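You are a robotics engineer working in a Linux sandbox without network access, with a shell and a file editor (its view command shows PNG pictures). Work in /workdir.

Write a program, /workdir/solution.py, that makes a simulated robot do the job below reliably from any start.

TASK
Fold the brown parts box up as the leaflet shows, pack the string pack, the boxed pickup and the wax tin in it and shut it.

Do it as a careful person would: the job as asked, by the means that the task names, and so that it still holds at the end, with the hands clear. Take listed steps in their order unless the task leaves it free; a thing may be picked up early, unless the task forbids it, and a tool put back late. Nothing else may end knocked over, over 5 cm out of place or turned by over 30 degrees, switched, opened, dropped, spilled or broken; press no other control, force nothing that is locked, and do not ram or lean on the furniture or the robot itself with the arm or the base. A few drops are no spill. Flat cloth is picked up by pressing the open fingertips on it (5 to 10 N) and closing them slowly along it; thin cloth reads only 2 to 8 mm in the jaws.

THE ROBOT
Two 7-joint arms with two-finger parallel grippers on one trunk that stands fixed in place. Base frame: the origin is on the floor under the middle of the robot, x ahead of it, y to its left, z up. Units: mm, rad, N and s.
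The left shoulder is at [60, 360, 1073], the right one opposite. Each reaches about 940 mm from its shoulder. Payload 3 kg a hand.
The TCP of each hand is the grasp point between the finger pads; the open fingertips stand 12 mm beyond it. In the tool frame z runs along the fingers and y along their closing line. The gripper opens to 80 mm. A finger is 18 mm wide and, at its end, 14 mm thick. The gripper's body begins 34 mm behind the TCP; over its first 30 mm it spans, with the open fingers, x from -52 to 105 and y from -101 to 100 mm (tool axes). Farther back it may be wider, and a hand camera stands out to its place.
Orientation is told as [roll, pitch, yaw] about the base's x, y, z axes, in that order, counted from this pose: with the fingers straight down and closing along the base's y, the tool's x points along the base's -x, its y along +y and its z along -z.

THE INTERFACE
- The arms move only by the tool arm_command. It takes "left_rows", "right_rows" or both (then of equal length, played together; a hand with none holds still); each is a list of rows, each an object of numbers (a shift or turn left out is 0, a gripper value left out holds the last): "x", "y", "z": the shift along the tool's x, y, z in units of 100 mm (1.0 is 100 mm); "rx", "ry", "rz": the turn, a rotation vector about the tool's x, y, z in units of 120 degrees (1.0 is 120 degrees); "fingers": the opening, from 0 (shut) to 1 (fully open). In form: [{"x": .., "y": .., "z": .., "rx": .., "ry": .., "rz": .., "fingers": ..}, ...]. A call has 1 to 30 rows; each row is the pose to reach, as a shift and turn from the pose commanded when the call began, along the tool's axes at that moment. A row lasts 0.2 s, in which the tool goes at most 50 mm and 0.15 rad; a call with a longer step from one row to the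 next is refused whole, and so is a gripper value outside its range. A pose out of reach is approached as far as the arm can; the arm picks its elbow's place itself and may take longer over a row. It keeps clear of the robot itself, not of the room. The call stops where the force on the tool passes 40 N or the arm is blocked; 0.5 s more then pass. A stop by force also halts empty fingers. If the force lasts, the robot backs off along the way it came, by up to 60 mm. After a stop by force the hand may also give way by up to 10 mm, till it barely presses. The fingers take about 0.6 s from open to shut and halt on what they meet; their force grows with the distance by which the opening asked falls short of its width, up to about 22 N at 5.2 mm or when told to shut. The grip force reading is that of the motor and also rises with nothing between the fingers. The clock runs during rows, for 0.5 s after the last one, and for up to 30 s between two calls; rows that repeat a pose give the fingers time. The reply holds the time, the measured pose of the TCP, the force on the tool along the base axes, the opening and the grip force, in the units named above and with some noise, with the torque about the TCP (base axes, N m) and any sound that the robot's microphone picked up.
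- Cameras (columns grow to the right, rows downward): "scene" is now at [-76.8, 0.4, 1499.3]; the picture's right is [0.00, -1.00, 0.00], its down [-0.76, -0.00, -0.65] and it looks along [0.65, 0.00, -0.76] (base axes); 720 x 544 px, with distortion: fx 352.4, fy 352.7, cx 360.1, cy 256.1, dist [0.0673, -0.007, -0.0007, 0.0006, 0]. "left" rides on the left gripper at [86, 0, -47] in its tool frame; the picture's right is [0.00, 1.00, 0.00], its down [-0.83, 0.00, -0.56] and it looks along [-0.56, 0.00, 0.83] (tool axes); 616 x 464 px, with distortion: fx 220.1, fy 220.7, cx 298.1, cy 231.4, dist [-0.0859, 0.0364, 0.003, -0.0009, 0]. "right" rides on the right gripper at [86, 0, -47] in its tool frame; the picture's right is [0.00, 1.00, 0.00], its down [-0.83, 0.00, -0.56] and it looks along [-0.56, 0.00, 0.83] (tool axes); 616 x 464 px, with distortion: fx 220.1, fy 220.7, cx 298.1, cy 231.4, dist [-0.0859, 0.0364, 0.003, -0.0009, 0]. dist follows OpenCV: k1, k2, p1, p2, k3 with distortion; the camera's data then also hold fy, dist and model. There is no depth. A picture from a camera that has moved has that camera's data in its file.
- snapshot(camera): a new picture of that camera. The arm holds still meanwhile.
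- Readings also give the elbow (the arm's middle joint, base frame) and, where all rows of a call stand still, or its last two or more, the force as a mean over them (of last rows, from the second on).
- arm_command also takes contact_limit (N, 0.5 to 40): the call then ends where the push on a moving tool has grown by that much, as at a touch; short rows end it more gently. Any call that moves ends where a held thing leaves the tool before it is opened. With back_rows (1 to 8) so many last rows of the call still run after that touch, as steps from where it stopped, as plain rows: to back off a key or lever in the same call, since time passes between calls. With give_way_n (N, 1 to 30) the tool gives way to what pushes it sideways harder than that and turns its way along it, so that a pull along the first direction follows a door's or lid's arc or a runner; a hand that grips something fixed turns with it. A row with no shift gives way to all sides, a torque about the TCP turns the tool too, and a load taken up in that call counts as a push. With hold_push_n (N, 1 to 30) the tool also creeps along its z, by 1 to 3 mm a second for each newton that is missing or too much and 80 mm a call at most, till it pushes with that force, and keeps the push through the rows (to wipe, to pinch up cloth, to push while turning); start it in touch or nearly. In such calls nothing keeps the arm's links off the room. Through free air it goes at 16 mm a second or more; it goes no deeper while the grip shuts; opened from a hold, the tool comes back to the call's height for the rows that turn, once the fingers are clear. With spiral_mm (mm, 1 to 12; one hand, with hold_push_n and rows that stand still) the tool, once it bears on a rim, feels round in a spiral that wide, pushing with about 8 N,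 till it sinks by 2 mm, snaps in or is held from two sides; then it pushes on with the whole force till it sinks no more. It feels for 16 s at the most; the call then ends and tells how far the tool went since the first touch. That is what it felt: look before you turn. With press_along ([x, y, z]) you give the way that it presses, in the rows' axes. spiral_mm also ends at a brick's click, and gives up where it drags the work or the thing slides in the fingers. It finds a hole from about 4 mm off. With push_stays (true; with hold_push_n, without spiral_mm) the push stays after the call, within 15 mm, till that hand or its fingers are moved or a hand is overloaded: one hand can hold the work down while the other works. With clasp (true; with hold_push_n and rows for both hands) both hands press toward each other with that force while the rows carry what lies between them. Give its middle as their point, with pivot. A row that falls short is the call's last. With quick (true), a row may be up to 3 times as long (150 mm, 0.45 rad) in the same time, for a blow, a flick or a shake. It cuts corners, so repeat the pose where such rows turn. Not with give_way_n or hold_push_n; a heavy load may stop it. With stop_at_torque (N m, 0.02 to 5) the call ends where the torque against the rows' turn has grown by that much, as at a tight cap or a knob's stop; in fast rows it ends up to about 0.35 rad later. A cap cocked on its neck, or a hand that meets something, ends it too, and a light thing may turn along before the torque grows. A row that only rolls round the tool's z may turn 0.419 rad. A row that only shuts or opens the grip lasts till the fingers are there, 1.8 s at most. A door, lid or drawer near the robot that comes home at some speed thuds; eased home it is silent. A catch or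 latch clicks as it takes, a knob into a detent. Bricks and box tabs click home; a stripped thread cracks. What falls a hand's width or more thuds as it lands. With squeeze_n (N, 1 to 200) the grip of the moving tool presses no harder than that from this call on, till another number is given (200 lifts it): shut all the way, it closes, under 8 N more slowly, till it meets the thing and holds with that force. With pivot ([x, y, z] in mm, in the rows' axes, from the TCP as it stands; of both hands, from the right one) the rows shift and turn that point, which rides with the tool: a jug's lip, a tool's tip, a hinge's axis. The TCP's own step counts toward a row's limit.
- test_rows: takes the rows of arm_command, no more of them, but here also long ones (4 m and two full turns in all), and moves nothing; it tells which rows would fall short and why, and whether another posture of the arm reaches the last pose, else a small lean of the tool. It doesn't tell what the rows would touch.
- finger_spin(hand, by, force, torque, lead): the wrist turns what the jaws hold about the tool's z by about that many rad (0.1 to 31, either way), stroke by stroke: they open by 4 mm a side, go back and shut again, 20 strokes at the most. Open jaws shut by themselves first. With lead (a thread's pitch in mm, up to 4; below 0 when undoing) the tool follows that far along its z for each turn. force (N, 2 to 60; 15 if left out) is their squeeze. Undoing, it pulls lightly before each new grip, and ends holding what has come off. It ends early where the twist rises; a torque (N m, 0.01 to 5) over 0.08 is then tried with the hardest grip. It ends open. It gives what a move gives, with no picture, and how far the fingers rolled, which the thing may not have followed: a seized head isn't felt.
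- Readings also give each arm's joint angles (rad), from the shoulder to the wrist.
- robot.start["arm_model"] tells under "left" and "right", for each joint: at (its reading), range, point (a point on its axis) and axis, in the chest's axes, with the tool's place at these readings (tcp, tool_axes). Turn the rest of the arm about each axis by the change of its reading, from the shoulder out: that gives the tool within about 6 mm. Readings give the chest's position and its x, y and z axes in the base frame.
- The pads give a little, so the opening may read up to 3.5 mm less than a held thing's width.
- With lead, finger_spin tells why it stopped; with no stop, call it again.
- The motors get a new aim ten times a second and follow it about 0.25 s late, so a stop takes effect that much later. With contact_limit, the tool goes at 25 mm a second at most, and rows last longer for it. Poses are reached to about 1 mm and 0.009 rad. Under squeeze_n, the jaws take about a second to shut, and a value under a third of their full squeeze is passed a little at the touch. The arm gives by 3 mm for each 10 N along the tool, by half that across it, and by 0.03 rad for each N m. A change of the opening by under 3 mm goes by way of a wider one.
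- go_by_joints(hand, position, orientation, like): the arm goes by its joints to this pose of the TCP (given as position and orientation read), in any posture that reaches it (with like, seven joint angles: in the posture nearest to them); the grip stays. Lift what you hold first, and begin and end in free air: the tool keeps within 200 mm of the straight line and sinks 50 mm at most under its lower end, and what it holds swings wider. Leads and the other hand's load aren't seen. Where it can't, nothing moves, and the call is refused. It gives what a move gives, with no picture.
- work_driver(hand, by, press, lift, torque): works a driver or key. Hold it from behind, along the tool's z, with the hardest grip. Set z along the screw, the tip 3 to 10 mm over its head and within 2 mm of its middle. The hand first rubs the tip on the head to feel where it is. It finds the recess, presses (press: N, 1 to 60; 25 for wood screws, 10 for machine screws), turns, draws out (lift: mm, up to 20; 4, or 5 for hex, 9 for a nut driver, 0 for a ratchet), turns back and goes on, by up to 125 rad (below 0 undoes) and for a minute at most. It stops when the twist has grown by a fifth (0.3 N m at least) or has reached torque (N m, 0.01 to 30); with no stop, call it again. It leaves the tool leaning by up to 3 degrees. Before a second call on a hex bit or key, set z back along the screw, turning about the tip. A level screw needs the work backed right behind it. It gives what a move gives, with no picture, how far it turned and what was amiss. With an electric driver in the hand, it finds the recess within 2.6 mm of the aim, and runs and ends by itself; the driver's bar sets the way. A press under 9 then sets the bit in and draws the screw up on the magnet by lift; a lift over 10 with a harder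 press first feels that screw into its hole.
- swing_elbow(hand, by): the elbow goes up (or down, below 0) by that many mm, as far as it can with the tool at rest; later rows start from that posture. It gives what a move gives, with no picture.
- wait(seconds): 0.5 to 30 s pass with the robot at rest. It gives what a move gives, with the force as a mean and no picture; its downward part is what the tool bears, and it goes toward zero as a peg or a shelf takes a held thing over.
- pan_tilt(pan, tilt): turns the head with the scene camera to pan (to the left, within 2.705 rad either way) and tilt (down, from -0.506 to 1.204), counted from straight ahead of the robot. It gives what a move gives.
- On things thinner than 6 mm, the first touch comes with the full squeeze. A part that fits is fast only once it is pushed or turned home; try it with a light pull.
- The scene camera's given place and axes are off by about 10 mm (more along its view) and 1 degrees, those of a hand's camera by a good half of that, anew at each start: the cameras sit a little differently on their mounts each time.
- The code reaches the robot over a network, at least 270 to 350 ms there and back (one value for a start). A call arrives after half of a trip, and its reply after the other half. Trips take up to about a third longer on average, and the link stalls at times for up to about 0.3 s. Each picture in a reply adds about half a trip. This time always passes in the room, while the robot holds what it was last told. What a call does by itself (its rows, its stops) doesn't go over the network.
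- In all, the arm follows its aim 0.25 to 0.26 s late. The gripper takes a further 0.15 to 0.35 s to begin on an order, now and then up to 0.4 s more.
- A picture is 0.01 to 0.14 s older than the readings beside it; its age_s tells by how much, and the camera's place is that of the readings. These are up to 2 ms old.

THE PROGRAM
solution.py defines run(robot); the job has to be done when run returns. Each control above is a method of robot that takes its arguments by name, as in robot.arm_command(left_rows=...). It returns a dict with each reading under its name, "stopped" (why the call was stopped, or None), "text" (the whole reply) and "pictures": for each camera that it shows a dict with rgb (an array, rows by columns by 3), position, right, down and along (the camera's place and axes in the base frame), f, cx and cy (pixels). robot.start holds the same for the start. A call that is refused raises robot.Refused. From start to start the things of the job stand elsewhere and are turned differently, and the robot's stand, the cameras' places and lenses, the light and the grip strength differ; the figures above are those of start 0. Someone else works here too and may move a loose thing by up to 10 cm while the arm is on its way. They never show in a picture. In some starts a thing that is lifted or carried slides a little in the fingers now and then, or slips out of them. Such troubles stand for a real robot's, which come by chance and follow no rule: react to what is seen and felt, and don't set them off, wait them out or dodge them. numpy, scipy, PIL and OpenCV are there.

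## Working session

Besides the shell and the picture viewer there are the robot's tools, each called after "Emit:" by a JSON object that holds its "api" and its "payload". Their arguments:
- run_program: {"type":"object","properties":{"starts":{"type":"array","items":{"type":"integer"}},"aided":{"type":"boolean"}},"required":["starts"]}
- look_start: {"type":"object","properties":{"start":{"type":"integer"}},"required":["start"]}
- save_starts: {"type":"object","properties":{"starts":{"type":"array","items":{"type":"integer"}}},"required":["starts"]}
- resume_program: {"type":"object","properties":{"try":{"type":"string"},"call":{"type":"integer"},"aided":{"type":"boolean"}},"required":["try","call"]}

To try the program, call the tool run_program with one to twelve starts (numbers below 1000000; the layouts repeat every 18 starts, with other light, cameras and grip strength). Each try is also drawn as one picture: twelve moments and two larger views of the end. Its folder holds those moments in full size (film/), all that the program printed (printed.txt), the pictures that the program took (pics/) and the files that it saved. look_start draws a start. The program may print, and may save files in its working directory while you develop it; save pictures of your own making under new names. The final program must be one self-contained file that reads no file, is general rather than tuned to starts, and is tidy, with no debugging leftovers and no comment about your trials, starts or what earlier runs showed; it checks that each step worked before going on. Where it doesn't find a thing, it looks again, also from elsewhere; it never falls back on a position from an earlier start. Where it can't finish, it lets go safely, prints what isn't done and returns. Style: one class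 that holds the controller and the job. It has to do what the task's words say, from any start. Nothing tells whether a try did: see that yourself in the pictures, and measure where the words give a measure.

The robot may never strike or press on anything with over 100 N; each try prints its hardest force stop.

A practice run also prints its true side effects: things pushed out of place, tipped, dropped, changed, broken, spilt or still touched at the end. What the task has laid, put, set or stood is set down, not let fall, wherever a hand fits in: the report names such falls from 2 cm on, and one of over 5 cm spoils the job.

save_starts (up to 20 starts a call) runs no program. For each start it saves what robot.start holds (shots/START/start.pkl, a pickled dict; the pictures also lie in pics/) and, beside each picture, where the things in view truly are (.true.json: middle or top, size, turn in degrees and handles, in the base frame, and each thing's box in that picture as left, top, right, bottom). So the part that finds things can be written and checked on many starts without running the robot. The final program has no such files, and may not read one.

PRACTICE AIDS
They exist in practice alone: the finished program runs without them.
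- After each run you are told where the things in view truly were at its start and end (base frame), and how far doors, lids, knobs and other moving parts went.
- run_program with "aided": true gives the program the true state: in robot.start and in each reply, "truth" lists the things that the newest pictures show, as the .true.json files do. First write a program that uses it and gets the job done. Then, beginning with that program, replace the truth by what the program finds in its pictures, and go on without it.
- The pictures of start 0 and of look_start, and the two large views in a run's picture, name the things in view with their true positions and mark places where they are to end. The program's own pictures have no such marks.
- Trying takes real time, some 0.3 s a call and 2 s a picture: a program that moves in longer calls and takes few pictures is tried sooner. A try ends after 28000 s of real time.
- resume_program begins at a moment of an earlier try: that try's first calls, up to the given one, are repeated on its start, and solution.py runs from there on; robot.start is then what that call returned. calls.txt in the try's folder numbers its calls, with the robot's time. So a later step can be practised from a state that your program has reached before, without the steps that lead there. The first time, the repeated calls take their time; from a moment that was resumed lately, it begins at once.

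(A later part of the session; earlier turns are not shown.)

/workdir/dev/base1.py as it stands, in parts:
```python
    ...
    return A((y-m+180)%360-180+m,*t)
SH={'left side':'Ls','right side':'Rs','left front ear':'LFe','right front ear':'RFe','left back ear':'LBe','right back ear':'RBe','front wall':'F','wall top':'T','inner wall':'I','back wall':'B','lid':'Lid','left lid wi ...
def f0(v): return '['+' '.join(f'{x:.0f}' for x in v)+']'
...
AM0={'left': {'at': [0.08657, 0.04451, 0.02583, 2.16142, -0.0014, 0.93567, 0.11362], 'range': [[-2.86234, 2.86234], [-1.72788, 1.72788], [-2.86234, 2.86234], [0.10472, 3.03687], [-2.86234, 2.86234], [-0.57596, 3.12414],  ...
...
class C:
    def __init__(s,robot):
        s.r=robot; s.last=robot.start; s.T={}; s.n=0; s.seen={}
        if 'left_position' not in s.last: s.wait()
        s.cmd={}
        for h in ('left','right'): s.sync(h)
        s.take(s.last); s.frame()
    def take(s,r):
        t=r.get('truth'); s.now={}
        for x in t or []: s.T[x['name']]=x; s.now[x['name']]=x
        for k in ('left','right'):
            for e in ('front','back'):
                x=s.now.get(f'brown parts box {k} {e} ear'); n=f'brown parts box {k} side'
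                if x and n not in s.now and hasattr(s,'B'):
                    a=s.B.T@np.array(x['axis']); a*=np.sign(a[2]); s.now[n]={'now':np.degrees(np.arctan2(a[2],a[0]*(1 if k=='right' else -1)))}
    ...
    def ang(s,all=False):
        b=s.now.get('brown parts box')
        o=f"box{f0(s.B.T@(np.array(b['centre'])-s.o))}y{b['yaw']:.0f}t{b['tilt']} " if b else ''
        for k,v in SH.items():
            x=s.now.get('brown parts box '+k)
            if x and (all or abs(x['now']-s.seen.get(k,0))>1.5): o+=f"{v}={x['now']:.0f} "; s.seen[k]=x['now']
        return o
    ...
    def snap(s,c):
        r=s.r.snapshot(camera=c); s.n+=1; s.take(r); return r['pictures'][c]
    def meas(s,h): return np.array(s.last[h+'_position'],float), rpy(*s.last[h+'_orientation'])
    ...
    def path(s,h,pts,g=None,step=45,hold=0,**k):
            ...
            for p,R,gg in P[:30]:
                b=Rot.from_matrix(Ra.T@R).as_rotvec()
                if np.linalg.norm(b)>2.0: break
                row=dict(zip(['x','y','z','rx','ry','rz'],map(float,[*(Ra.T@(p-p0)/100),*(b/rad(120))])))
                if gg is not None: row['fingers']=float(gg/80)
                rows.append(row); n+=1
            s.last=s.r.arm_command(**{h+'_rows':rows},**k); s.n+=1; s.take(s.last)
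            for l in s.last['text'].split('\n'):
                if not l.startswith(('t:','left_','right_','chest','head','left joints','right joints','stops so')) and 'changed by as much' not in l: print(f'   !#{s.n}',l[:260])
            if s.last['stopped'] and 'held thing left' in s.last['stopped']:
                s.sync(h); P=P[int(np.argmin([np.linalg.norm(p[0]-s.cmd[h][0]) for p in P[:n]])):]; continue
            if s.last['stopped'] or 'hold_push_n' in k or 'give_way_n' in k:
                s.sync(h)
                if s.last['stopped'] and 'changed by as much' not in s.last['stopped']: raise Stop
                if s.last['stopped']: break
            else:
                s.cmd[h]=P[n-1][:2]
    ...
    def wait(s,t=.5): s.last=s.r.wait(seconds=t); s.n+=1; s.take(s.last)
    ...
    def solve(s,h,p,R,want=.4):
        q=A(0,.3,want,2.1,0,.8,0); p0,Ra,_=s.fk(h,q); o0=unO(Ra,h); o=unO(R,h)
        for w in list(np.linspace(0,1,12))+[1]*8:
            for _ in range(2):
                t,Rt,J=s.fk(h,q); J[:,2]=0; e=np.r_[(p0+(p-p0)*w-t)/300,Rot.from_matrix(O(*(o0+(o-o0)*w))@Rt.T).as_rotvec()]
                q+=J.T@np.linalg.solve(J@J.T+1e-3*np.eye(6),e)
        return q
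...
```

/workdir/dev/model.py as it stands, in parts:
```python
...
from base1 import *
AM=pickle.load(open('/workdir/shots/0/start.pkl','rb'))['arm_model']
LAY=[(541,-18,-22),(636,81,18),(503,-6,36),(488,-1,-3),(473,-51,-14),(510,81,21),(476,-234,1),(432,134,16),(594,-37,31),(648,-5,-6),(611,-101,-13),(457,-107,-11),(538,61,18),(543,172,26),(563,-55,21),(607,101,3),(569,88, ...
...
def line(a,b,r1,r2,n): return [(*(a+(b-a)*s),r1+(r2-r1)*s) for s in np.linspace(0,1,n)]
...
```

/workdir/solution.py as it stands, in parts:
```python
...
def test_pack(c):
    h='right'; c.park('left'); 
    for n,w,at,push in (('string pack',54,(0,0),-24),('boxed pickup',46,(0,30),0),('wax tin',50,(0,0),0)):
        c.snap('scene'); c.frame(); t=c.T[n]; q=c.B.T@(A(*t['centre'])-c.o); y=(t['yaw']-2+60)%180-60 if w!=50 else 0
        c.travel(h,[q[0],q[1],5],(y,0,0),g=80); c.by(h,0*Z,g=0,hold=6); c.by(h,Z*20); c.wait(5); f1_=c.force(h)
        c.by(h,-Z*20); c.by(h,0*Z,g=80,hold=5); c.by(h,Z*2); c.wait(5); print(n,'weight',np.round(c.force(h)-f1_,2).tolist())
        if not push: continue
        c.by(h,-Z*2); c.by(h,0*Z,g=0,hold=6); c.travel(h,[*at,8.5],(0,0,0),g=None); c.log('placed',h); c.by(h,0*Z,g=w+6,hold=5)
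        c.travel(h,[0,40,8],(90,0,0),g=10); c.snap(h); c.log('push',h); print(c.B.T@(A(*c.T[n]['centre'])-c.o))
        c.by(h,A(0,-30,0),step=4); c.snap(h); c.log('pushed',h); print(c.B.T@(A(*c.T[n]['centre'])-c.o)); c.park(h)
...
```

```bash
mkdir -p /workdir/src; cd /workdir/src; cat > p0_head.py <<'E'
"""Folds the brown parts box, packs three things into it and shuts it.

Points are given in the box frame unless said otherwise: origin on the table under the middle of the
box floor, u across the blank (away from the robot), v along it towards the lid, z up; mm and degrees.
A hand's attitude is (yaw, lean towards u, lean towards v); its point is the middle of its fingertips.
"""
import cv2
import numpy as np
from scipy.spatial.transform import Rotation


def vec(*values):
    return np.array(values, float)


def sin(angle):
    return np.sin(np.radians(angle))


def cos(angle):
    return np.cos(np.radians(angle))


def turn(rotation_vector):
    return cv2.Rodrigues(np.radians(np.asarray(rotation_vector, float)))[0]


def wrap(angle, middle=0.0, period=360.0):
    return (angle - middle + period / 2) % period - period / 2 + middle


def mirrored(half):
    return half + [(-u, v) for u, v in reversed(half)]


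UP = vec(0, 0, 1)
ACROSS = vec(1, 0, 0)
ALONG = vec(0, 1, 0)
HANDS = {'left': 1, 'right': -1}
SIDES = {'near': -1, 'far': 1}
FINGERS_DOWN = np.diag([-1.0, 1.0, -1.0])
TIP = 12.4            # fingertips beyond the TCP
FINGER_WIDE = 8.5     # half the width of a fingertip
FINGER_THICK = 13.5
CARD = 3.0
BENCH_HEIGHT = 740.0  # first guess, refined by sight and touch
CELL = 2.5            # grid of the table maps

# Panel: parent, direction from its crease to its free edge, place of the crease that way, flat outline.
PANELS = {
    'floor': (None, None, None, mirrored([(81.5, -71.7), (81.5, 71.8)])),
    'front wall': ('floor', -ALONG, 71.7, mirrored([(83, -71.7), (83, -120.5)])),
    'wall top': ('front wall', -ALONG, 120.5, mirrored([(83, -120.5), (83, -127.4)])),
    'inner wall': ('wall top', -ALONG, 127.4, mirrored([(76, -127.4), (76, -175.5)])),
    'back wall': ('floor', ALONG, 71.8, mirrored([(83, 71.8), (83, 120.7)])),
    'lid': ('back wall', ALONG, 120.7, mirrored([(77, 120.7), (77, 253.5)])),
    'flap': ('lid', ALONG, 253.5, mirrored([(72, 253.5), (60, 293.5)])),
}
for _side, _sign in SIDES.items():
    for _name, _parent, _way, _crease, _outline in (
            ('side', 'floor', _sign * ACROSS, 81.5, [(81.5, -68.3), (131, -68.3), (131, 68.3), (81.5, 68.3)]),
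            ('front ear', _side + ' side', -ALONG, 68.3, [(84.5, -68.3), (84.5, -126.8), (118, -126.8), (128, -106.8), (128, -68.3)]),
            ('back ear', _side + ' side', ALONG, 68.3, [(84.5, 68.3), (84.5, 123.3), (118, 123.3), (128, 103.3), (128, 68.3)]),
            ('wing', 'lid', _sign * ACROSS, 77, [(77, 126.7), (97, 140.7), (108, 155.7), (118, 170.7), (118, 230.7), (77, 243.7)])):
        PANELS[f'{_side} {_name}'] = (_parent, _way, _crease, [(_sign * u, v) for u, v in _outline])

# Item: length, width, height.
ITEMS = {'string pack': (92, 54, 17), 'boxed pickup': (80, 46, 21), 'wax tin': (50, 50, 19)}


def tool_axes(attitude):
    yaw, towards_u, towards_v = attitude
    return turn([-towards_v, towards_u, 0]) @ turn(yaw * UP) @ FINGERS_DOWN


def attitude_of(axes, hand):
    back = -axes[:, 2]
    level = max(np.hypot(*back[:2]), 1e-9)
    lean = np.degrees(np.arctan2(level, back[2])) * back[:2] / level
    upright = turn([-lean[1], lean[0], 0]).T @ axes @ FINGERS_DOWN
    return vec(wrap(np.degrees(np.arctan2(upright[1, 0], upright[0, 0])), -60 * HANDS[hand]), *lean)


def corner(attitude, way, opening=0):
    """Offset from the middle of the fingertips to their part that lies farthest along `way`."""
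    x, y, _ = tool_axes(attitude).T
    return (x * FINGER_WIDE * np.clip(20 * x @ way, -1, 1)
            + y * (FINGER_THICK + opening / 2) * np.clip(20 * y @ way, -1, 1))


class BoxPacker:
    def __init__(self, robot):
        self.robot = robot
        self.arms = robot.start['arm_model']
        self.reply = robot.start
        self.clicks = 0
        self.aim = {}
        self.bench_colour = {}
        self.state = {'table': BENCH_HEIGHT, 'edge bias': 0.0}
        self.state.update({panel: 0.0 for panel in PANELS})
        self.state.update({(camera, i): 0.0 for camera in (*HANDS, 'scene') for i in range(6)})
        self.state.update({(thing, key): 0.0 for thing in ('box', *ITEMS) for key in ('x', 'y', 'z', 'yaw')})
        for hand in HANDS:
            self.sync(hand)

E
cat > p1_motion.py <<'E'
    # ---------------------------------------------------------------- frames and readings

    def frame(self, thing='box', state=None):
        """Origin and axes of a thing in the base frame."""
        state = state or self.state
        origin = vec(state[thing, 'x'], state[thing, 'y'], state['table'] + state[thing, 'z'])
        return origin, turn(state[thing, 'yaw'] * UP)

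    def to_box(self, base_point):
        origin, axes = self.frame()
        return axes.T @ (base_point - origin)

    def pose(self, point, attitude):
        """TCP position and axes in the base frame."""
        origin, axes = self.frame()
        tool = axes @ tool_axes(attitude)
        return origin + axes @ point - TIP * tool[:, 2], tool

    def measured(self, hand):
        axes = Rotation.from_euler('xyz', self.reply[hand + '_orientation']).as_matrix() @ FINGERS_DOWN
        return vec(*self.reply[hand + '_position']), axes

    def tip(self, hand):
        position, axes = self.measured(hand)
        return self.to_box(position + TIP * axes[:, 2])

    def aimed_tip(self, hand):
        position, axes = self.aim[hand]
        return self.to_box(position + TIP * axes[:, 2])

    def attitude(self, hand):
        return attitude_of(self.frame()[1].T @ self.aim[hand][1], hand)

    def force(self, hand):
        return self.frame()[1].T @ self.reply[hand + '_contact_force']

    def opening(self, hand):
        return self.reply[hand + '_grip_width']

    def sync(self, hand):
        """Takes the aim from the readings, allowing for what the arm gives under load."""
        position, axes = self.measured(hand)
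        load = axes.T @ self.reply[hand + '_contact_force']
        self.aim[hand] = position - axes @ (load * [0.15, 0.15, 0.3]), axes

    # ---------------------------------------------------------------- arm model

    def forward(self, hand, joints):
        arm = self.arms[hand]
        rotation, shift = np.array(self.reply['chest axes']).T, vec(*self.reply['chest position'])
        points, axes = [], []
        for axis, point, change in zip(np.array(arm['axis']), np.array(arm['point']), joints - arm['at']):
            points.append(rotation @ point + shift)
            axes.append(rotation @ axis)
            joint = turn(np.degrees(change) * axis)
            shift = shift + rotation @ (point - joint @ point)
            rotation = rotation @ joint
        position = rotation @ arm['tcp'] + shift
        jacobian = np.r_[np.cross(axes, position - points).T / 300, np.transpose(axes)]
        return position, rotation @ np.transpose(arm['tool_axes']), jacobian

    def inverse(self, hand, position, axes, elbow=0.4):
        """Joint angles for a pose with the elbow held outwards, and whether they reach it with ease."""
        joints = vec(0, 0.3, elbow, 2.1, 0, 0.8, 0)
        begin, begin_axes, _ = self.forward(hand, joints)
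        first, last = attitude_of(begin_axes, hand), attitude_of(axes, hand)
        for part in np.minimum(np.arange(20) / 10, 1):
            now, now_axes, jacobian = self.forward(hand, joints)
            jacobian[:, 2] = 0
            twist = Rotation.from_matrix(tool_axes(first + (last - first) * part) @ now_axes.T).as_rotvec()
            error = np.r_[(begin + (position - begin) * part - now) / 300, twist]
            joints += jacobian.T @ np.linalg.solve(jacobian @ jacobian.T + 1e-3 * np.eye(6), error)
        low, high = np.transpose(self.arms[hand]['range'])
        room = np.minimum(joints - low, high - joints).min()
        return joints, np.linalg.norm(error) < 0.005 and room > 0.05 and joints[3] > 0.7

    def settle_elbow(self, hand, elbow):
        position, axes = self.aim[hand]
        joints, fine = self.inverse(hand, position, axes, elbow)
        if not fine or np.abs(joints - self.reply[hand + '_joint angles']).max() < 0.3:
            return
        orientation = Rotation.from_matrix(axes @ FINGERS_DOWN).as_euler('xyz')
        try:
            self.reply = self.robot.go_by_joints(hand=hand, position=position.tolist(),
                                                 orientation=orientation.tolist(), like=joints.tolist())
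        except self.robot.Refused:
            return
        if self.reply['stopped']:
            self.sync(hand)
            raise RuntimeError(self.reply['stopped'])

    # ---------------------------------------------------------------- moves

    def play(self, plan, **options):
        """Sends {hand: [(position, axes, opening), ...]}. Returns whether a touch ended it early."""
        press = options.pop('press_along', None)
        while any(plan.values()):
            rows = {hand: self.rows(hand, poses[:30]) for hand, poses in plan.items()}
            count = min(map(len, rows.values()))
            lead = next(iter(plan))
            if press is not None:
                options['press_along'] = (self.aim[lead][1].T @ self.frame()[1] @ press).tolist()
            self.reply = self.robot.arm_command(**{f'{hand}_rows': rows[hand][:count] for hand in plan}, **options)
            stopped, text = self.reply['stopped'] or '', self.reply['text']
            self.clicks += sum(line.count('click') for line in text.splitlines() if 'heard' in line)
            short = 'out of reach' in text
            for hand, poses in plan.items():
                self.aim[hand] = poses[count - 1][:2]
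                if stopped or short or 'hold_push_n' in options or 'give_way_n' in options:
                    self.sync(hand)
            if 'held thing left' in stopped:
                gaps = [np.linalg.norm(pose[0] - self.aim[lead][0]) for pose in plan[lead][:count]]
                count = int(np.argmin(gaps))
            elif 'changed by as much' in stopped:
                return True
            elif stopped or short:
                raise RuntimeError(stopped or 'a pose is out of reach')
            plan = {hand: poses[count:] for hand, poses in plan.items()}
        return False

    def rows(self, hand, poses):
        start, start_axes = self.aim[hand]
        rows = []
        for position, axes, opening in poses:
            twist = Rotation.from_matrix(start_axes.T @ axes).as_rotvec(degrees=True)
            if np.linalg.norm(twist) > 115:
                break
            values = np.r_[start_axes.T @ (position - start) / 100, twist / 120]
            rows.append(dict(zip(('x', 'y', 'z', 'rx', 'ry', 'rz'), values.tolist())))
            if opening is not None:
                rows[-1]['fingers'] = float(np.clip(opening / 80, 0, 1))
        return rows

    def move(self, hand, *waypoints, grip=None, step=45, rest=0, **options):
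        """Moves through waypoints: each a point or (point, attitude) or (point, attitude, opening)."""
        point, attitude, poses = self.aimed_tip(hand), self.attitude(hand), []
        for waypoint in waypoints:
            waypoint = waypoint if isinstance(waypoint, tuple) else (waypoint,)
            shift = waypoint[0] - point
            swing = waypoint[1] - attitude if len(waypoint) > 1 else 0 * attitude
            new_grip = waypoint[2] if len(waypoint) > 2 else grip
            grip = new_grip if grip is None else grip
            angle = abs(swing[0]) + np.linalg.norm(swing[1:])
            count = max(1, int(np.ceil(max(np.linalg.norm(shift) / step, angle / 8))))
            for part in np.arange(1, count + 1) / count:
                opening = None if grip is None else grip + (new_grip - grip) * part
                poses.append((*self.pose(point + shift * part, attitude + swing * part), opening))
            point, attitude, grip = point + shift, attitude + swing, new_grip
        return self.play({hand: poses + poses[-1:] * rest}, **options)

    def shift(self, hand, by, **options):
        return self.move(hand, self.aimed_tip(hand) + by, **options)

    def stay(self, hand, rows, **options):
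        return self.shift(hand, 0 * UP, rest=rows, **options)

    def move_exactly(self, hand, point, attitude=None, **options):
        """Moves, then takes out the error that the arm was left with."""
        attitude = self.attitude(hand) if attitude is None else attitude
        if self.move(hand, (point, attitude), rest=1, **options):
            raise RuntimeError('something is in the way')
        self.aim[hand] = self.measured(hand)
        self.move(hand, (point, attitude), rest=1)

    def hover(self, hand, point, attitude, height=110, grip=0, elbow=0.4):
        """Goes up, then across to above a point."""
        rise = height - self.aimed_tip(hand)[2]
        if rise > 2:
            self.shift(hand, rise * UP)
        self.move(hand, (vec(point[0], point[1], height), attitude), grip=grip)
        self.settle_elbow(hand, elbow)

    def reach(self, hand, point, attitude, **options):
        """Goes over a point and feels its way down to it."""
        self.hover(hand, point, attitude, **options)
        self.move_exactly(hand, point, contact_limit=8, step=5)

    def park(self, hand, yaw=None, height=200, grip=0):
        """Takes a hand out to its own side, where it can turn freely."""
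        spot = self.to_box(vec(450, 400 * HANDS[hand], 0))
        self.shift(hand, max(0, height - 80 - self.aimed_tip(hand)[2]) * UP)
        spot[2] = height
        halfway = (spot + self.aimed_tip(hand)) / 2
        self.move(hand, halfway, (spot, (self.attitude(hand)[0] if yaw is None else yaw, 0, 0)), grip=grip)
        self.settle_elbow(hand, 0.4)

    def let_go(self, hand):
        self.sync(hand)
        self.shift(hand, 15 * UP, step=5)

E
cat > p2_vision.py <<'E'
    # ---------------------------------------------------------------- seeing

    def solids(self, thing, state):
        """Corners (base frame) of the convex solids that make up the box or an item."""
        origin, axes = self.frame(thing, state)
        if thing in ITEMS:
            length, width, height = ITEMS[thing]
            ring = [(-1, -1), (1, -1), (1, 1), (-1, 1)]
            if length == width:
                ring = [(cos(a), sin(a)) for a in range(0, 360, 20)]
            return [vec(*[(a * length / 2, b * width / 2, z) for a, b in ring for z in (0, height)]) @ axes.T + origin]
        placed, solids = {}, []
        for name, (parent, way, crease, outline) in PANELS.items():
            if parent:
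                origin, axes = placed[parent]
                hinge = way * crease + UP * CARD / 2
                fold = turn(vec(way[1], -way[0], 0) * state[name])
                origin, axes = origin + axes @ (hinge - fold @ hinge), axes @ fold
            placed[name] = origin, axes
            solids.append(vec(*[(u, v, z) for u, v in outline for z in (0, CARD)]) @ axes.T + origin)
        return solids

    def camera(self, view, state):
        """Place and axes of a picture's camera, corrected for how it sits on its mount."""
        error = vec(*[state[view['camera'], i] for i in range(6)])
        axes = np.transpose([view['right'], view['down'], view['along']])
        return view['position'] + axes @ error[:3], axes @ turn(error[3:])

    def on_table(self, eye, points, state):
        """Where the lines of sight through points meet the table's plane."""
        rays = points - eye
        return eye + rays * (state['table'] - eye[2]) / np.minimum(rays[..., 2:], -1e-3)

    def pixels(self, view, points):
        eye, axes = self.camera(view, self.state)
        rays = (points - eye) @ axes
        x, y = (rays[..., i] / np.maximum(rays[..., 2], 1e-3) for i in (0, 1))
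        k1, k2, p1, p2, k3 = view.get('dist', np.zeros(5))
        r2 = np.minimum(x * x + y * y, 4)
        radial = 1 + r2 * (k1 + r2 * (k2 + r2 * k3))
        column = view['cx'] + view['f'] * (x * radial + 2 * p1 * x * y + p2 * (r2 + 2 * x * x))
        row = view['cy'] + view.get('fy', view['f']) * (y * radial + p1 * (r2 + 2 * y * y) + 2 * p2 * x * y)
        return np.where(r2[..., None] < 4, np.stack([column, row], -1), -99).astype(np.float32)

    def sample(self, view, image, points):
        """Values of an image at a 2D array of base-frame points; NaN outside the picture."""
        return cv2.remap(image.astype(np.float32), self.pixels(view, points), None, cv2.INTER_LINEAR,
                         borderValue=(np.nan,) * 4)

    def grid(self, middle, reach):
        steps = np.arange(-reach, reach + 1, CELL)
        x, y = np.meshgrid(middle[0] + steps, middle[1] + steps)
        return np.stack([x, y, np.full_like(x, self.state['table'])], -1)

    def picture(self, camera):
        view = dict(self.robot.snapshot(camera=camera)['pictures'][camera], camera=camera)
        red, green, blue = np.moveaxis(np.log(view['rgb'].astype(np.float32) + 6), -1, 0)
        view['colour'] = np.stack([red - green, green - blue, (red + green + blue) / 3], -1)
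        if camera not in self.bench_colour:
            middle = self.frame()[0] if camera in HANDS else vec(620, 100)
            seen = self.sample(view, view['colour'], self.grid(middle, 330)[::3, ::3]).reshape(-1, 3)
            seen = seen[np.isfinite(seen[:, 0])]
            hue = seen[:, 0] + seen[:, 1]
            colour = np.median(seen[hue < np.percentile(hue, 93) - 0.25], 0)
            self.bench_colour[camera] = np.median(seen[np.abs(seen - colour)[:, :2].max(1) < 0.06], 0) * [1, 1, 0]
        view['colour'] -= self.bench_colour[camera]
        return view

    def likeness(self, view, thing):
        """How much each pixel has the colour of a thing, from 0 to 1."""
        if thing not in view:
            red, yellow, light = np.moveaxis(view['colour'], -1, 0)
            if thing == 'box':
                value = np.minimum((red + yellow - 0.21) / 0.2, (0.42 - red) / 0.1)
                value = np.minimum(value, (red + 0.02) / 0.1)
            elif thing == 'string pack':
                value = (red - 0.42) / 0.16
            elif thing == 'wax tin':
                value = (-red - 0.22) / 0.2
            else:
                around = cv2.morphologyEx(cv2.blur(light, (5, 5)), cv2.MORPH_CLOSE, np.ones((151, 151), np.uint8))
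                value = np.minimum((around - light - 0.6) / 0.4, (0.22 - np.abs(red + yellow)) / 0.2)
                value = np.minimum(value, (red + 0.2) / 0.1)
            view[thing] = np.clip(value + 0.5, 0, 1)
        return view[thing]

    def cover(self, thing, view, state, grid):
        """The cells of a table map that a thing hides from a camera."""
        eye = self.camera(view, state)[0]
        mask = np.zeros(grid.shape[:2], np.uint8)
        for solid in self.solids(thing, state):
            cells = (self.on_table(eye, solid, state) - grid[0, 0])[:, :2] / CELL
            cv2.fillConvexPoly(mask, cv2.convexHull((16 * cells.clip(-999, 999)).astype(np.int32)), 1, shift=4)
        return mask

    def evidence(self, thing, view, grid):
        return np.nan_to_num(2 * self.sample(view, self.likeness(view, thing), grid) - 1)

    def search(self, thing, view, middle, reach, yaws):
        """Puts a thing where its colour fills its outline best, within reach of a base-frame point."""
        size = 400 if thing == 'box' else 90
        grid, patch = self.grid(middle, reach + size), self.grid(middle, size)
        evidence = self.evidence(thing, view, grid)
        best = (-np.inf,)
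        for yaw in yaws:
            place = {(thing, 'x'): middle[0], (thing, 'y'): middle[1], (thing, 'yaw'): yaw}
            inside = self.cover(thing, view, {**self.state, **place}, patch)
            rim = cv2.dilate(inside, np.ones((11, 11), np.uint8)) - inside
            template = (inside / inside.sum() - rim / rim.sum()).astype(np.float32)
            _, score, _, cell = cv2.minMaxLoc(cv2.matchTemplate(evidence, template, cv2.TM_CCORR))
            best = max(best, (score / 2, *(middle[:2] + CELL * vec(*cell) - reach), yaw))
        self.state.update(zip([(thing, 'x'), (thing, 'y'), (thing, 'yaw')], best[1:]))
        return best[0]

    def scan(self, view, panels):
        """Tries each named crease through its range, so that a fold that failed is noticed."""
        grid = self.grid(self.frame()[0], 400)
        evidence = self.evidence('box', view, grid)
        for panel in panels:
            expected = self.state[panel]
            angles = np.r_[expected, np.arange(0, 120, 6)]
            scores = [(evidence * self.cover('box', view, {**self.state, panel: a}, grid)).sum() for a in angles]
            self.state[panel] = angles[np.argmax(scores - 0.8 * np.abs(angles - expected))]

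    def edges(self, thing, view, span):
        """Pairs points on a thing's expected outline with where its colour ends, up to span pixels away."""
        eye, axes = self.camera(view, self.state)
        solids = self.solids(thing, self.state)
        flat = self.on_table(eye, np.concatenate(solids), self.state)
        ends, parts, hulls, first = [], [], [], 0
        for solid in solids:
            corners = flat[first:first + len(solid), :2].astype(np.float32)
            hull = first + cv2.convexHull(corners, returnPoints=False)[:, 0]
            hulls.append(np.c_[hull, np.roll(hull, -1)])
            first += len(solid)
            for pair in hulls[-1]:
                count = int(min(np.linalg.norm(flat[pair[0]] - flat[pair[1]]) / 4, 60))
                ends += [pair] * count
                parts += list((np.arange(count) + 0.5) / max(count, 1))

        def outward(pairs):
            normal = np.cross(flat[pairs[:, 1]] - flat[pairs[:, 0]], UP)
            return normal / np.maximum(np.linalg.norm(normal, axis=1, keepdims=True), 1e-9)

        ends, parts = np.array(ends), np.array(parts)[:, None]
        points, normals = flat[ends[:, 0]] * (1 - parts) + flat[ends[:, 1]] * parts, outward(ends)
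        at, beside, onward = (self.pixels(view, points + d) for d in (0, normals, np.cross(UP, normals)))
        (ax, ay), (bx, by) = (beside - at).T, (onward - at).T
        scale = np.maximum(np.abs(ax * by - ay * bx) / np.maximum(np.hypot(bx, by), 1e-6), 0.05)
        keep = np.ones(len(points), bool)
        for gap in (0.2, 1.5, 3):
            probes = points + normals * gap / scale[:, None]
            for hull in hulls:
                keep &= (((probes[:, None] - flat[hull[:, 0]]) * outward(hull)).sum(-1) > 0).any(1)
        offsets = np.arange(-span - 2.75, span + 3, 0.5)
        lines = points[:, None] + (normals / scale[:, None])[:, None] * offsets[:, None]
        profile = self.sample(view, self.likeness(view, thing), lines)
        keep &= np.isfinite(profile).all(1)
        sums = np.lib.stride_tricks.sliding_window_view(np.nan_to_num(profile), 6, axis=1).sum(-1)
        within, beyond = sums[:, :-6], sums[:, 6:]
        middles = offsets[6:-5] - 0.25
        pick = np.arange(len(points)), np.argmax(within - beyond - 0.05 * np.abs(middles), 1)
        found = keep & ((within - beyond)[pick] > 3.5)
        offset = middles[pick[1]] + ((within + beyond)[pick] - 6) / 2
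        rays = (points + normals * (offset / scale)[:, None] - eye) @ axes
        return dict(view=view, ends=ends[found], parts=parts[found], rays=rays[found],
                    normals=(normals * scale[:, None])[found], expected=keep.sum())

    def misfit(self, thing, matches, state):
        """Distances in pixels between matched outline points and the edges that were seen."""
        corners = np.concatenate(self.solids(thing, state))
        errors = []
        for match in matches:
            eye, axes = self.camera(match['view'], state)
            ends = self.on_table(eye, corners, state)[match['ends']]
            model = ends[:, 0] * (1 - match['parts']) + ends[:, 1] * match['parts']
            seen = self.on_table(eye, eye + match['rays'] @ axes.T, state)
            errors.append(((seen - model) * match['normals']).sum(1) - state['edge bias'])
        return np.concatenate(errors)

    def fit(self, thing, views, freedom, spans=(9, 6, 4, 3)):
        """Adjusts a thing's place, and the values in {key: spread}, till its outline lies on the edges seen.

        Returns the share of the outline that was found in its place.
        """
        freedom = {(thing, 'x'): 15, (thing, 'y'): 15, (thing, 'yaw'): 6, 'edge bias': 0.3, **freedom}
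        keys, spread = list(freedom), vec(*freedom.values())
        self.state['edge bias'] = 0.0
        prior, change = vec(*[self.state[key] for key in keys]), np.zeros(len(keys))
        for span in spans:
            matches = [self.edges(thing, view, span) for view in views]
            error = self.misfit(thing, matches, self.state)
            if len(error) < 10:
                return 0.0
            slopes = np.transpose([self.misfit(thing, matches, {**self.state, key: self.state[key] + size / 100})
                                   - error for key, size in freedom.items()]) * 100
            for tolerance in (span / 2, span / 3, span / 5):
                weight = 0.5 / (1 + (error / tolerance) ** 2) ** 2
                step = -np.linalg.solve((slopes.T * weight) @ slopes + np.eye(len(keys)),
                                        (slopes.T * weight) @ error + change)
                change, error = change + step, error + slopes @ step
            self.state.update(zip(keys, prior + spread * change))
        return (np.abs(error) < 1.5).sum() / sum(match['expected'] for match in matches)

    def look(self, hand, expected=None):
        """Finds the box anew with a hand's camera and measures the creases in {panel: expected angle}."""
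        view = self.picture(hand)
        before = {**self.state, **(expected or {})}
        results = []
        for moved in (False, True):
            self.state = dict(before)
            if moved:
                self.search('box', view, self.frame()[0], 150, before['box', 'yaw'] + np.arange(-48, 49, 3))
            self.scan(view, expected or ())
            freedom = {panel: 2 for panel in PANELS if self.state[panel] > 5}
            results.append((self.fit('box', [view], {**freedom, **dict.fromkeys(expected or (), 8)}), self.state))
            if results[-1][0] > 0.55:
                break
        share, self.state = max(results, key=lambda result: result[0])
        if share < 0.3:
            self.state = before
            raise RuntimeError('the box is not seen where it should be')
        return view

    def survey(self):
        """Finds the flat blank, and from it how the three cameras sit on their mounts."""
        for hand in HANDS:
            self.park(hand, 0, grip=80)
        for pan in (0, 0.4, -0.4):
            self.reply = self.robot.pan_tilt(pan=pan, tilt=0.86)
            scene = self.picture('scene')
            self.search('box', scene, vec(560, 0), 450, np.arange(-180, 180, 4))
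            if self.fit('box', [scene], {}) > 0.4:
                break
        else:
            raise RuntimeError('the flat blank is not in sight')
        views = []
        for hand, side in HANDS.items():
            origin, axes = self.frame()
            middle = origin + axes @ (50 * ALONG)
            for offset, height, yaw, lean in (((0, 0), 270, 0, 25), ((-10, 0), 130, 0, -5),
                                              ((0, 50 * side), 190, -85 * side, 0), ((0, 0), 170, -150 * side, 0)):
                tool = axes.T @ tool_axes((yaw, lean, 0))
                self.hover(hand, self.to_box(middle + vec(*offset, 0)), attitude_of(tool, hand), height, grip=80)
                self.stay(hand, 1)
                views.append(self.picture(hand))
            self.park(hand, 0)
        self.calibrate(views, scene)
        return views

    def calibrate(self, views, scene):
        self.search('box', views[0], self.frame()[0], 150, self.state['box', 'yaw'] + np.arange(-30, 31, 2))
        mounts = {(hand, i): 6 if i < 3 else 0.7 for hand in HANDS for i in range(6)}
        share = self.fit('box', views, {**mounts, 'table': 15}, spans=(16, 14, 10, 6, 4, 3))
        known = dict.fromkeys([('box', 'x'), ('box', 'y'), ('box', 'yaw')], 1e-3)
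        self.fit('box', [scene], {**known, **{('scene', i): 10 if i < 3 else 1 for i in range(6)}}, spans=(14, 10, 6, 3))
        return share

E
cat > ../dev/wrap.py <<'E'


# ======================= dev only
import pickle, time, traceback
np.set_printoptions(precision=1,suppress=True,linewidth=200)
SH={'near side':'Ns','far side':'Fs','near front ear':'NFe','far front ear':'FFe','near back ear':'NBe','far back ear':'FBe','front wall':'F','wall top':'T','inner wall':'I','back wall':'B','lid':'Lid','near wing':'Nw','far wing':'Fw','flap':'Fl'}
def tname(p): return 'brown parts box '+p.replace('near','left').replace('far','right').replace('wing','lid wing').replace('flap','lid flap')
def f0(v): return '['+' '.join(f'{x:.0f}' for x in v)+']'
def f1(v): return '['+' '.join(f'{x:.1f}' for x in v)+']'
LOG=open('log.txt','w')
def say(*a): print(*a,file=LOG,flush=True)
class Spy:
    def __init__(s,r,n0):
        s.r=r; s.Refused=r.Refused; s.start=dict(r.start); s.n=n0; s.T={}; s.now={}; s.take(s.start); s.pics=[]
        if 'left_position' not in s.start: s.start.update(s.wait(seconds=.5))
        s.start.setdefault('arm_model',AM0)
    def take(s,r):
        if r.get('truth') is not None:
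            s.now={x['name']:x for x in r['truth']}; s.T.update(s.now)
    def __getattr__(s,k):
        def f(**a):
            r=getattr(s.r,k)(**a); s.n+=1; s.take(r)
            for l in r['text'].split('\n'):
                if k!='snapshot' and not l.startswith(('t:','left_','right_','chest','head','left joints','right joints','stops so')) and 'changed by as much' not in l: say(f'   !#{s.n}',l[:200])
            if k=='snapshot':
                p=dict(r['pictures'][a['camera']]); p['rgb']=cv2.imencode('.png',p['rgb'])[1]
                pickle.dump(dict(pic=p,camera=a['camera'],truth=s.now,state=dict(s.c.state),bench=dict(s.c.bench_colour)),open(f'v{s.n:03d}.pkl','wb'))
            return r
        return f
class Dev(BoxPacker):
    def true(s,p):
        x=s.robot.now.get(tname(p))
        if x is None and p.endswith('side'):
            for e in ('front','back'):
                y=s.robot.now.get(tname(p.replace('side',e+' ear')))
                if y:
                    a=s.frame()[1].T@np.array(y['axis']); a*=np.sign(a[2]); return np.degrees(np.arctan2(a[2],a[0]*SIDES[p.split()[0]]))%180
        return None if x is None else x['now']
    def err(s):
        b=s.robot.now.get('brown parts box')
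        if not b: return ''
        y=s.state['box','yaw']; ax=[wrap(np.degrees(np.arctan2(x['axis'][1],x['axis'][0]))-y,0,90) for n,x in s.robot.now.items() if 'axis' in x and n[16:] in('left side','right side','front wall','back wall','lid','wall top','inner wall','lid flap')]
        return f"box{f1(s.to_box(np.array(b['centre']))[:2])}y{(np.mean(ax) if ax else b['yaw']-y):.1f}"+(f"t{b['tilt']}" if b['tilt'] else '')
    def log(s,tag,*hs,all=False):
        o=f"#{s.robot.n} {tag} "; seen=s.__dict__.setdefault('seen',{})
        for h in hs: o+=f"{h[0].upper()}{f0(s.tip(h))} F{f0(s.force(h))} g{s.opening(h):.0f} "
        o+=s.err()+' '
        for p,v in SH.items():
            a=s.true(p)
            if a is not None and (all or abs(a-seen.get(p,0))>1.5): o+=f'{v}={a:.0f} '; seen[p]=a
        say(o)
    def look(s,hand,expected=None,**k):
        try: return super().look(hand,expected,**k)
        finally: s.log(f'look {hand[0]} q={s.share:.2f} '+' '.join(f'{SH[p]}:{s.state[p]:.0f}/{s.true(p) or 0:.0f}' for p in expected or ()))
    def fit(s,*a,**k): s.share=super().fit(*a,**k); return s.share
    def mark(s,tag):
        s.reply=s.robot.wait(seconds=.5); s.log(f'== {tag} t={s.reply["t"]:.0f} real={time.time()-T0:.0f}',all=True)
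        pickle.dump({k:v for k,v in s.__dict__.items() if k not in('robot','reply','arms','views') and not k.startswith('_')},open(f's{s.robot.n:03d}.pkl','wb'))
T0=time.time()
def run(robot):
    spy=Spy(robot,N0); c=Dev(spy); spy.c=c
    if SAVED: c.__dict__.update(pickle.loads(__import__('zlib').decompress(SAVED)))
    try: dev(c)
    except Exception as e: say(traceback.format_exc()[-900:]); c.log('STOP','left','right',all=True); print('STOP',e)
E
cat > ../dev/mk.py <<'E'
#!/usr/bin/env python3
# mk.py "stmts" [run call]   | mk.py final
import sys,glob,re,zlib
W='/workdir/'
src=''.join(open(f).read() for f in sorted(glob.glob(W+'src/p*.py')))
if sys.argv[1]=='final':
    src=''.join(l for l in src.splitlines(True) if '#DEV' not in l)
else:
    am=[l for l in open(W+'dev/base1.py') if l.startswith('AM0=')][0]
    saved=zlib.compress(open(glob.glob(f'{W}runs/{sys.argv[2]}*/**/s{int(sys.argv[3]):03d}.pkl',recursive=True)[0],'rb').read()) if len(sys.argv)>2 else None
    src+=open(W+'dev/wrap.py').read()+am+f'N0={int(sys.argv[3]) if saved else 0}\nSAVED={saved!r}\n'+open(W+'dev/exp.py').read()+'def dev(c):\n    '+sys.argv[1]+'\n'
open(W+'solution.py','w').write(src); compile(src,'s','exec')
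E
chmod +x ../dev/mk.py; : > ../dev/exp.py; ../dev/mk.py "c.survey(); c.mark('survey'); say(c.state['table'],*[f1([c.state[h,i] for i in range(6)]) for h in ('left','right','scene')]); c.robot.pan_tilt(pan=-1.5,tilt=0)"
```

```text
(no output)
```

Emit:
{"api": "run_program", "payload": {"starts": [0,9,13], "aided": true}}

```text
start 0: the program ran to its end; ended at 81 s after 47 calls; force stops 0; side effects: none; picture: runs/038_start0/film.png
truly, at the start (base frame, mm): brown parts box middle [541.0, -18.0, 741.0], turned -22.0 degrees; string pack middle [767.0, 162.0, 748.0], turned 90.0 degrees; brown parts box inside top [542.0, -16.0, 743.0], turned -22.0 degrees; boxed pickup middle [743.0, -154.0, 750.0], turned 36.0 degrees; wax tin middle [755.0, 13.0, 749.0], turned 170.0 degrees; brown parts box lid flap middle [646.0, 235.0, 741.0], turned to 0.0 degrees (shut 90.0, open 0.0); brown parts box inner wall middle [483.0, -158.0, 741.0], turned to 0.0 degrees (shut 90.0, open 0.0); brown parts box right front ear middle [602.0, -148.0, 741.0], turned to -0.0 degrees (shut 90.0, open 0.0); brown parts box wall top middle [494.0, -132.0, 741.0], turned to -0.0 degrees (shut 90.0, open 0.0); brown parts box left lid wing middle [526.0, 195.0, 741.0], turned to 0.0 degrees (shut 90.0, open 0.0); brown parts box lid middle [613.0, 156.0, 741.0], turned to -0.0 degrees (shut 90.0, open 0.0); brown parts box front wall middle [505.0, -107.0, 741.0], turned to -0.0 degrees (shut 90.0, open 0.0); brown parts box right lid wing middle [702.0, 122.0, 741.0], turned to 0.0 degrees (shut 90.0, open 0.0); brown parts box left back ear middle [480.0, 111.0, 741.0], turned to 0.0 degrees (shut 90.0, open 0.0); brown parts box right side middle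 [640.0, -58.0, 741.0], turned to -0.0 degrees (shut 90.0, open 0.0); brown parts box back wall middle [578.0, 71.0, 741.0], turned to -0.0 degrees (shut 90.0, open 0.0)
truly, at the end (base frame, mm): brown parts box middle [541.0, -18.0, 741.0], turned -22.0 degrees; string pack middle [767.0, 162.0, 748.0], turned 90.0 degrees; brown parts box inside top [542.0, -16.0, 743.0], turned -22.0 degrees; boxed pickup middle [743.0, -154.0, 750.0], turned 36.0 degrees; wax tin middle [755.0, 13.0, 749.0], turned 170.0 degrees; brown parts box left lid wing middle [526.0, 195.0, 741.0], turned to 0.0 degrees (shut 90.0, open 0.0); brown parts box inner wall middle [483.0, -158.0, 741.0], turned to 0.0 degrees (shut 90.0, open 0.0); brown parts box lid flap middle [646.0, 235.0, 741.0], turned to 0.0 degrees (shut 90.0, open 0.0); brown parts box wall top middle [494.0, -132.0, 741.0], turned to -0.0 degrees (shut 90.0, open 0.0); brown parts box left back ear middle [480.0, 111.0, 741.0], turned to 0.0 degrees (shut 90.0, open 0.0); brown parts box lid middle [613.0, 156.0, 741.0], turned to -0.0 degrees (shut 90.0, open 0.0); brown parts box right front ear middle [602.0, -148.0, 741.0], turned to -0.0 degrees (shut 90.0, open 0.0); brown parts box front wall middle [505.0, -107.0, 741.0], turned to -0.0 degrees (shut 90.0, open 0.0); brown parts box left front ear middle [406.0, -67.0, 741.0], turned to -0.0 degrees (shut 90.0, open 0.0); brown parts box back wall middle [578.0, 71.0, 741.0], turned to -0.0 degrees (shut 90.0, open 0.0); brown parts box right lid wing middle [702.0, 122.0, 741.0], turned to 0.0 degrees (shut 90.0, open 0.0)
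truly, parts that move: brown parts box lid flap turns from 90 (shut) to 0 (open) degrees: 0 at the start, 0 to 0 on the way, 0 at the end; brown parts box inner wall turns from 90 (shut) to 0 (open) degrees: 0 at the start, 0 to 0 on the way, 0 at the end; brown parts box right front ear turns from 90 (shut) to 0 (open) degrees: -0 at the start, -0 to -0 on the way, -0 at the end; brown parts box wall top turns from 90 (shut) to 0 (open) degrees: -0 at the start, -0 to -0 on the way, -0 at the end; brown parts box left lid wing turns from 90 (shut) to 0 (open) degrees: 0 at the start, 0 to 0 on the way, 0 at the end; brown parts box lid turns from 90 (shut) to 0 (open) degrees: -0 at the start, -0 to -0 on the way, -0 at the end; brown parts box front wall turns from 90 (shut) to 0 (open) degrees: -0 at the start, -0 to -0 on the way, -0 at the end; brown parts box right lid wing turns from 90 (shut) to 0 (open) degrees: 0 at the start, 0 to 0 on the way, 0 at the end

start 9: the program ran to its end; ended at 47 s after 28 calls; force stops 0; side effects: none; picture: runs/038_start9/film.png
truly, at the start (base frame, mm): brown parts box middle [648.0, -5.0, 741.0], turned -6.0 degrees; string pack middle [860.0, 61.0, 748.0], turned -9.0 degrees; brown parts box inside top [648.0, -3.0, 743.0], turned -6.0 degrees; boxed pickup middle [864.0, -65.0, 750.0], turned -66.0 degrees; wax tin middle [746.0, -253.0, 749.0], turned -30.0 degrees; brown parts box lid middle [669.0, 181.0, 741.0], turned to -0.0 degrees (shut 90.0, open 0.0); brown parts box left lid wing middle [575.0, 195.0, 741.0], turned to 0.0 degrees (shut 90.0, open 0.0); brown parts box lid flap middle [679.0, 267.0, 741.0], turned to 0.0 degrees (shut 90.0, open 0.0); brown parts box back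 wall middle [659.0, 91.0, 741.0], turned to -0.0 degrees (shut 90.0, open 0.0); brown parts box left back ear middle [553.0, 102.0, 741.0], turned to 0.0 degrees (shut 90.0, open 0.0); brown parts box right lid wing middle [764.0, 174.0, 741.0], turned to 0.0 degrees (shut 90.0, open 0.0); brown parts box right back ear middle [764.0, 79.0, 741.0], turned to 0.0 degrees (shut 90.0, open 0.0); brown parts box inner wall middle [631.0, -155.0, 741.0], turned to 0.0 degrees (shut 90.0, open 0.0); brown parts box left front ear middle [532.0, -90.0, 741.0], turned to -0.0 degrees (shut 90.0, open 0.0); brown parts box left side middle [542.0, 7.0, 741.0], turned to -0.0 degrees (shut 90.0, open 0.0); brown parts box wall top middle [634.0, -128.0, 741.0], turned to -0.0 degrees (shut 90.0, open 0.0)
truly, at the end (base frame, mm): brown parts box middle [648.0, -5.0, 741.0], turned -6.0 degrees; string pack middle [860.0, 61.0, 748.0], turned -9.0 degrees; brown parts box inside top [648.0, -3.0, 743.0], turned -6.0 degrees; boxed pickup middle [864.0, -65.0, 750.0], turned -66.0 degrees; wax tin middle [746.0, -253.0, 749.0], turned -30.0 degrees; brown parts box back wall middle [659.0, 91.0, 741.0], turned to -0.0 degrees (shut 90.0, open 0.0); brown parts box right side middle [753.0, -17.0, 741.0], turned to -0.0 degrees (shut 90.0, open 0.0); brown parts box front wall middle [637.0, -100.0, 741.0], turned to -0.0 degrees (shut 90.0, open 0.0); brown parts box right back ear middle [764.0, 79.0, 741.0], turned to 0.0 degrees (shut 90.0, open 0.0); brown parts box left side middle [542.0, 7.0, 741.0], turned to -0.0 degrees (shut 90.0, open 0.0); brown parts box wall top middle [634.0, -128.0, 741.0], turned to -0.0 degrees (shut 90.0, open 0.0); brown parts box right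 front ear middle [742.0, -113.0, 741.0], turned to -0.0 degrees (shut 90.0, open 0.0); brown parts box left back ear middle [553.0, 102.0, 741.0], turned to 0.0 degrees (shut 90.0, open 0.0); brown parts box left lid wing middle [575.0, 195.0, 741.0], turned to 0.0 degrees (shut 90.0, open 0.0); brown parts box left front ear middle [532.0, -90.0, 741.0], turned to -0.0 degrees (shut 90.0, open 0.0); brown parts box inner wall middle [631.0, -155.0, 741.0], turned to 0.0 degrees (shut 90.0, open 0.0)
truly, parts that move: brown parts box lid turns from 90 (shut) to 0 (open) degrees: -0 at the start, -0 to -0 on the way, -0 at the end; brown parts box left lid wing turns from 90 (shut) to 0 (open) degrees: 0 at the start, 0 to 0 on the way, 0 at the end; brown parts box lid flap turns from 90 (shut) to 0 (open) degrees: 0 at the start, 0 to 0 on the way, 0 at the end; brown parts box back wall turns from 90 (shut) to 0 (open) degrees: -0 at the start, -0 to -0 on the way, -0 at the end; brown parts box left back ear turns from 90 (shut) to 0 (open) degrees: 0 at the start, 0 to 0 on the way, 0 at the end; brown parts box right lid wing turns from 90 (shut) to 0 (open) degrees: 0 at the start, 0 to 0 on the way, 0 at the end; brown parts box right back ear turns from 90 (shut) to 0 (open) degrees: 0 at the start, 0 to 0 on the way, 0 at the end; brown parts box inner wall turns from 90 (shut) to 0 (open) degrees: 0 at the start, 0 to 0 on the way, 0 at the end
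STOP a pose is out of reach

start 13: the program ran to its end; ended at 49 s after 28 calls; force stops 0; side effects: none; picture: runs/038_start13/film.png
truly, at the start (base frame, mm): brown parts box middle [543.0, 172.0, 741.0], turned 26.0 degrees; string pack middle [714.0, 337.0, 748.0], turned -127.0 degrees; brown parts box inside top [542.0, 174.0, 743.0], turned 26.0 degrees; boxed pickup middle [763.0, 147.0, 750.0], turned 163.0 degrees; wax tin middle [766.0, -9.0, 749.0], turned 51.0 degrees; brown parts box lid middle [461.0, 341.0, 741.0], turned to -0.0 degrees (shut 90.0, open 0.0); brown parts box right lid wing middle [546.0, 385.0, 741.0], turned to 0.0 degrees (shut 90.0, open 0.0); brown parts box lid flap middle [423.0, 418.0, 741.0], turned to 0.0 degrees (shut 90.0, open 0.0); brown parts box back wall middle [501.0, 259.0, 741.0], turned to -0.0 degrees (shut 90.0, open 0.0); brown parts box left lid wing middle [374.0, 302.0, 741.0], turned to 0.0 degrees (shut 90.0, open 0.0); brown parts box right back ear middle [596.0, 305.0, 741.0], turned to 0.0 degrees (shut 90.0, open 0.0); brown parts box left back ear middle [406.0, 212.0, 741.0], turned to 0.0 degrees (shut 90.0, open 0.0); brown parts box left front ear middle [490.0, 38.0, 741.0], turned to -0.0 degrees (shut 90.0, open 0.0); brown parts box right side middle [638.0, 219.0, 741.0], turned to -0.0 degrees (shut 90.0, open 0.0); brown parts box left side middle [447.0, 126.0, 741.0], turned to -0.0 degrees (shut 90.0, open 0.0); brown parts box wall top middle [597.0, 61.0, 741.0], turned to -0.0 degrees (shut 90.0, open 0.0)
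truly, at the end (base frame, mm): brown parts box middle [543.0, 172.0, 741.0], turned 26.0 degrees; string pack middle [714.0, 337.0, 748.0], turned -127.0 degrees; brown parts box inside top [542.0, 174.0, 743.0], turned 26.0 degrees; boxed pickup middle [763.0, 147.0, 750.0], turned 163.0 degrees; wax tin middle [766.0, -9.0, 749.0], turned 51.0 degrees; brown parts box lid flap middle [423.0, 418.0, 741.0], turned to 0.0 degrees (shut 90.0, open 0.0); brown parts box lid middle [461.0, 341.0, 741.0], turned to -0.0 degrees (shut 90.0, open 0.0); brown parts box right lid wing middle [546.0, 385.0, 741.0], turned to 0.0 degrees (shut 90.0, open 0.0); brown parts box left lid wing middle [374.0, 302.0, 741.0], turned to 0.0 degrees (shut 90.0, open 0.0); brown parts box back wall middle [501.0, 259.0, 741.0], turned to -0.0 degrees (shut 90.0, open 0.0); brown parts box right back ear middle [596.0, 305.0, 741.0], turned to 0.0 degrees (shut 90.0, open 0.0); brown parts box left back ear middle [406.0, 212.0, 741.0], turned to 0.0 degrees (shut 90.0, open 0.0); brown parts box left side middle [447.0, 126.0, 741.0], turned to -0.0 degrees (shut 90.0, open 0.0); brown parts box right side middle [638.0, 219.0, 741.0], turned to -0.0 degrees (shut 90.0, open 0.0); brown parts box front wall middle [585.0, 86.0, 741.0], turned to -0.0 degrees (shut 90.0, open 0.0); brown parts box wall top middle [597.0, 61.0, 741.0], turned to -0.0 degrees (shut 90.0, open 0.0)
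truly, parts that move: brown parts box lid turns from 90 (shut) to 0 (open) degrees: -0 at the start, -0 to -0 on the way, -0 at the end; brown parts box right lid wing turns from 90 (shut) to 0 (open) degrees: 0 at the start, 0 to 0 on the way, 0 at the end; brown parts box lid flap turns from 90 (shut) to 0 (open) degrees: 0 at the start, 0 to 0 on the way, 0 at the end; brown parts box back wall turns from 90 (shut) to 0 (open) degrees: -0 at the start, -0 to -0 on the way, -0 at the end; brown parts box left lid wing turns from 90 (shut) to 0 (open) degrees: 0 at the start, 0 to 0 on the way, 0 at the end; brown parts box right back ear turns from 90 (shut) to 0 (open) degrees: 0 at the start, 0 to 0 on the way, 0 at the end; brown parts box left back ear turns from 90 (shut) to 0 (open) degrees: 0 at the start, 0 to 0 on the way, 0 at the end; brown parts box left front ear turns from 90 (shut) to 0 (open) degrees: -0 at the start, -0 to -0 on the way, -0 at the end
STOP a pose is out of reach
```

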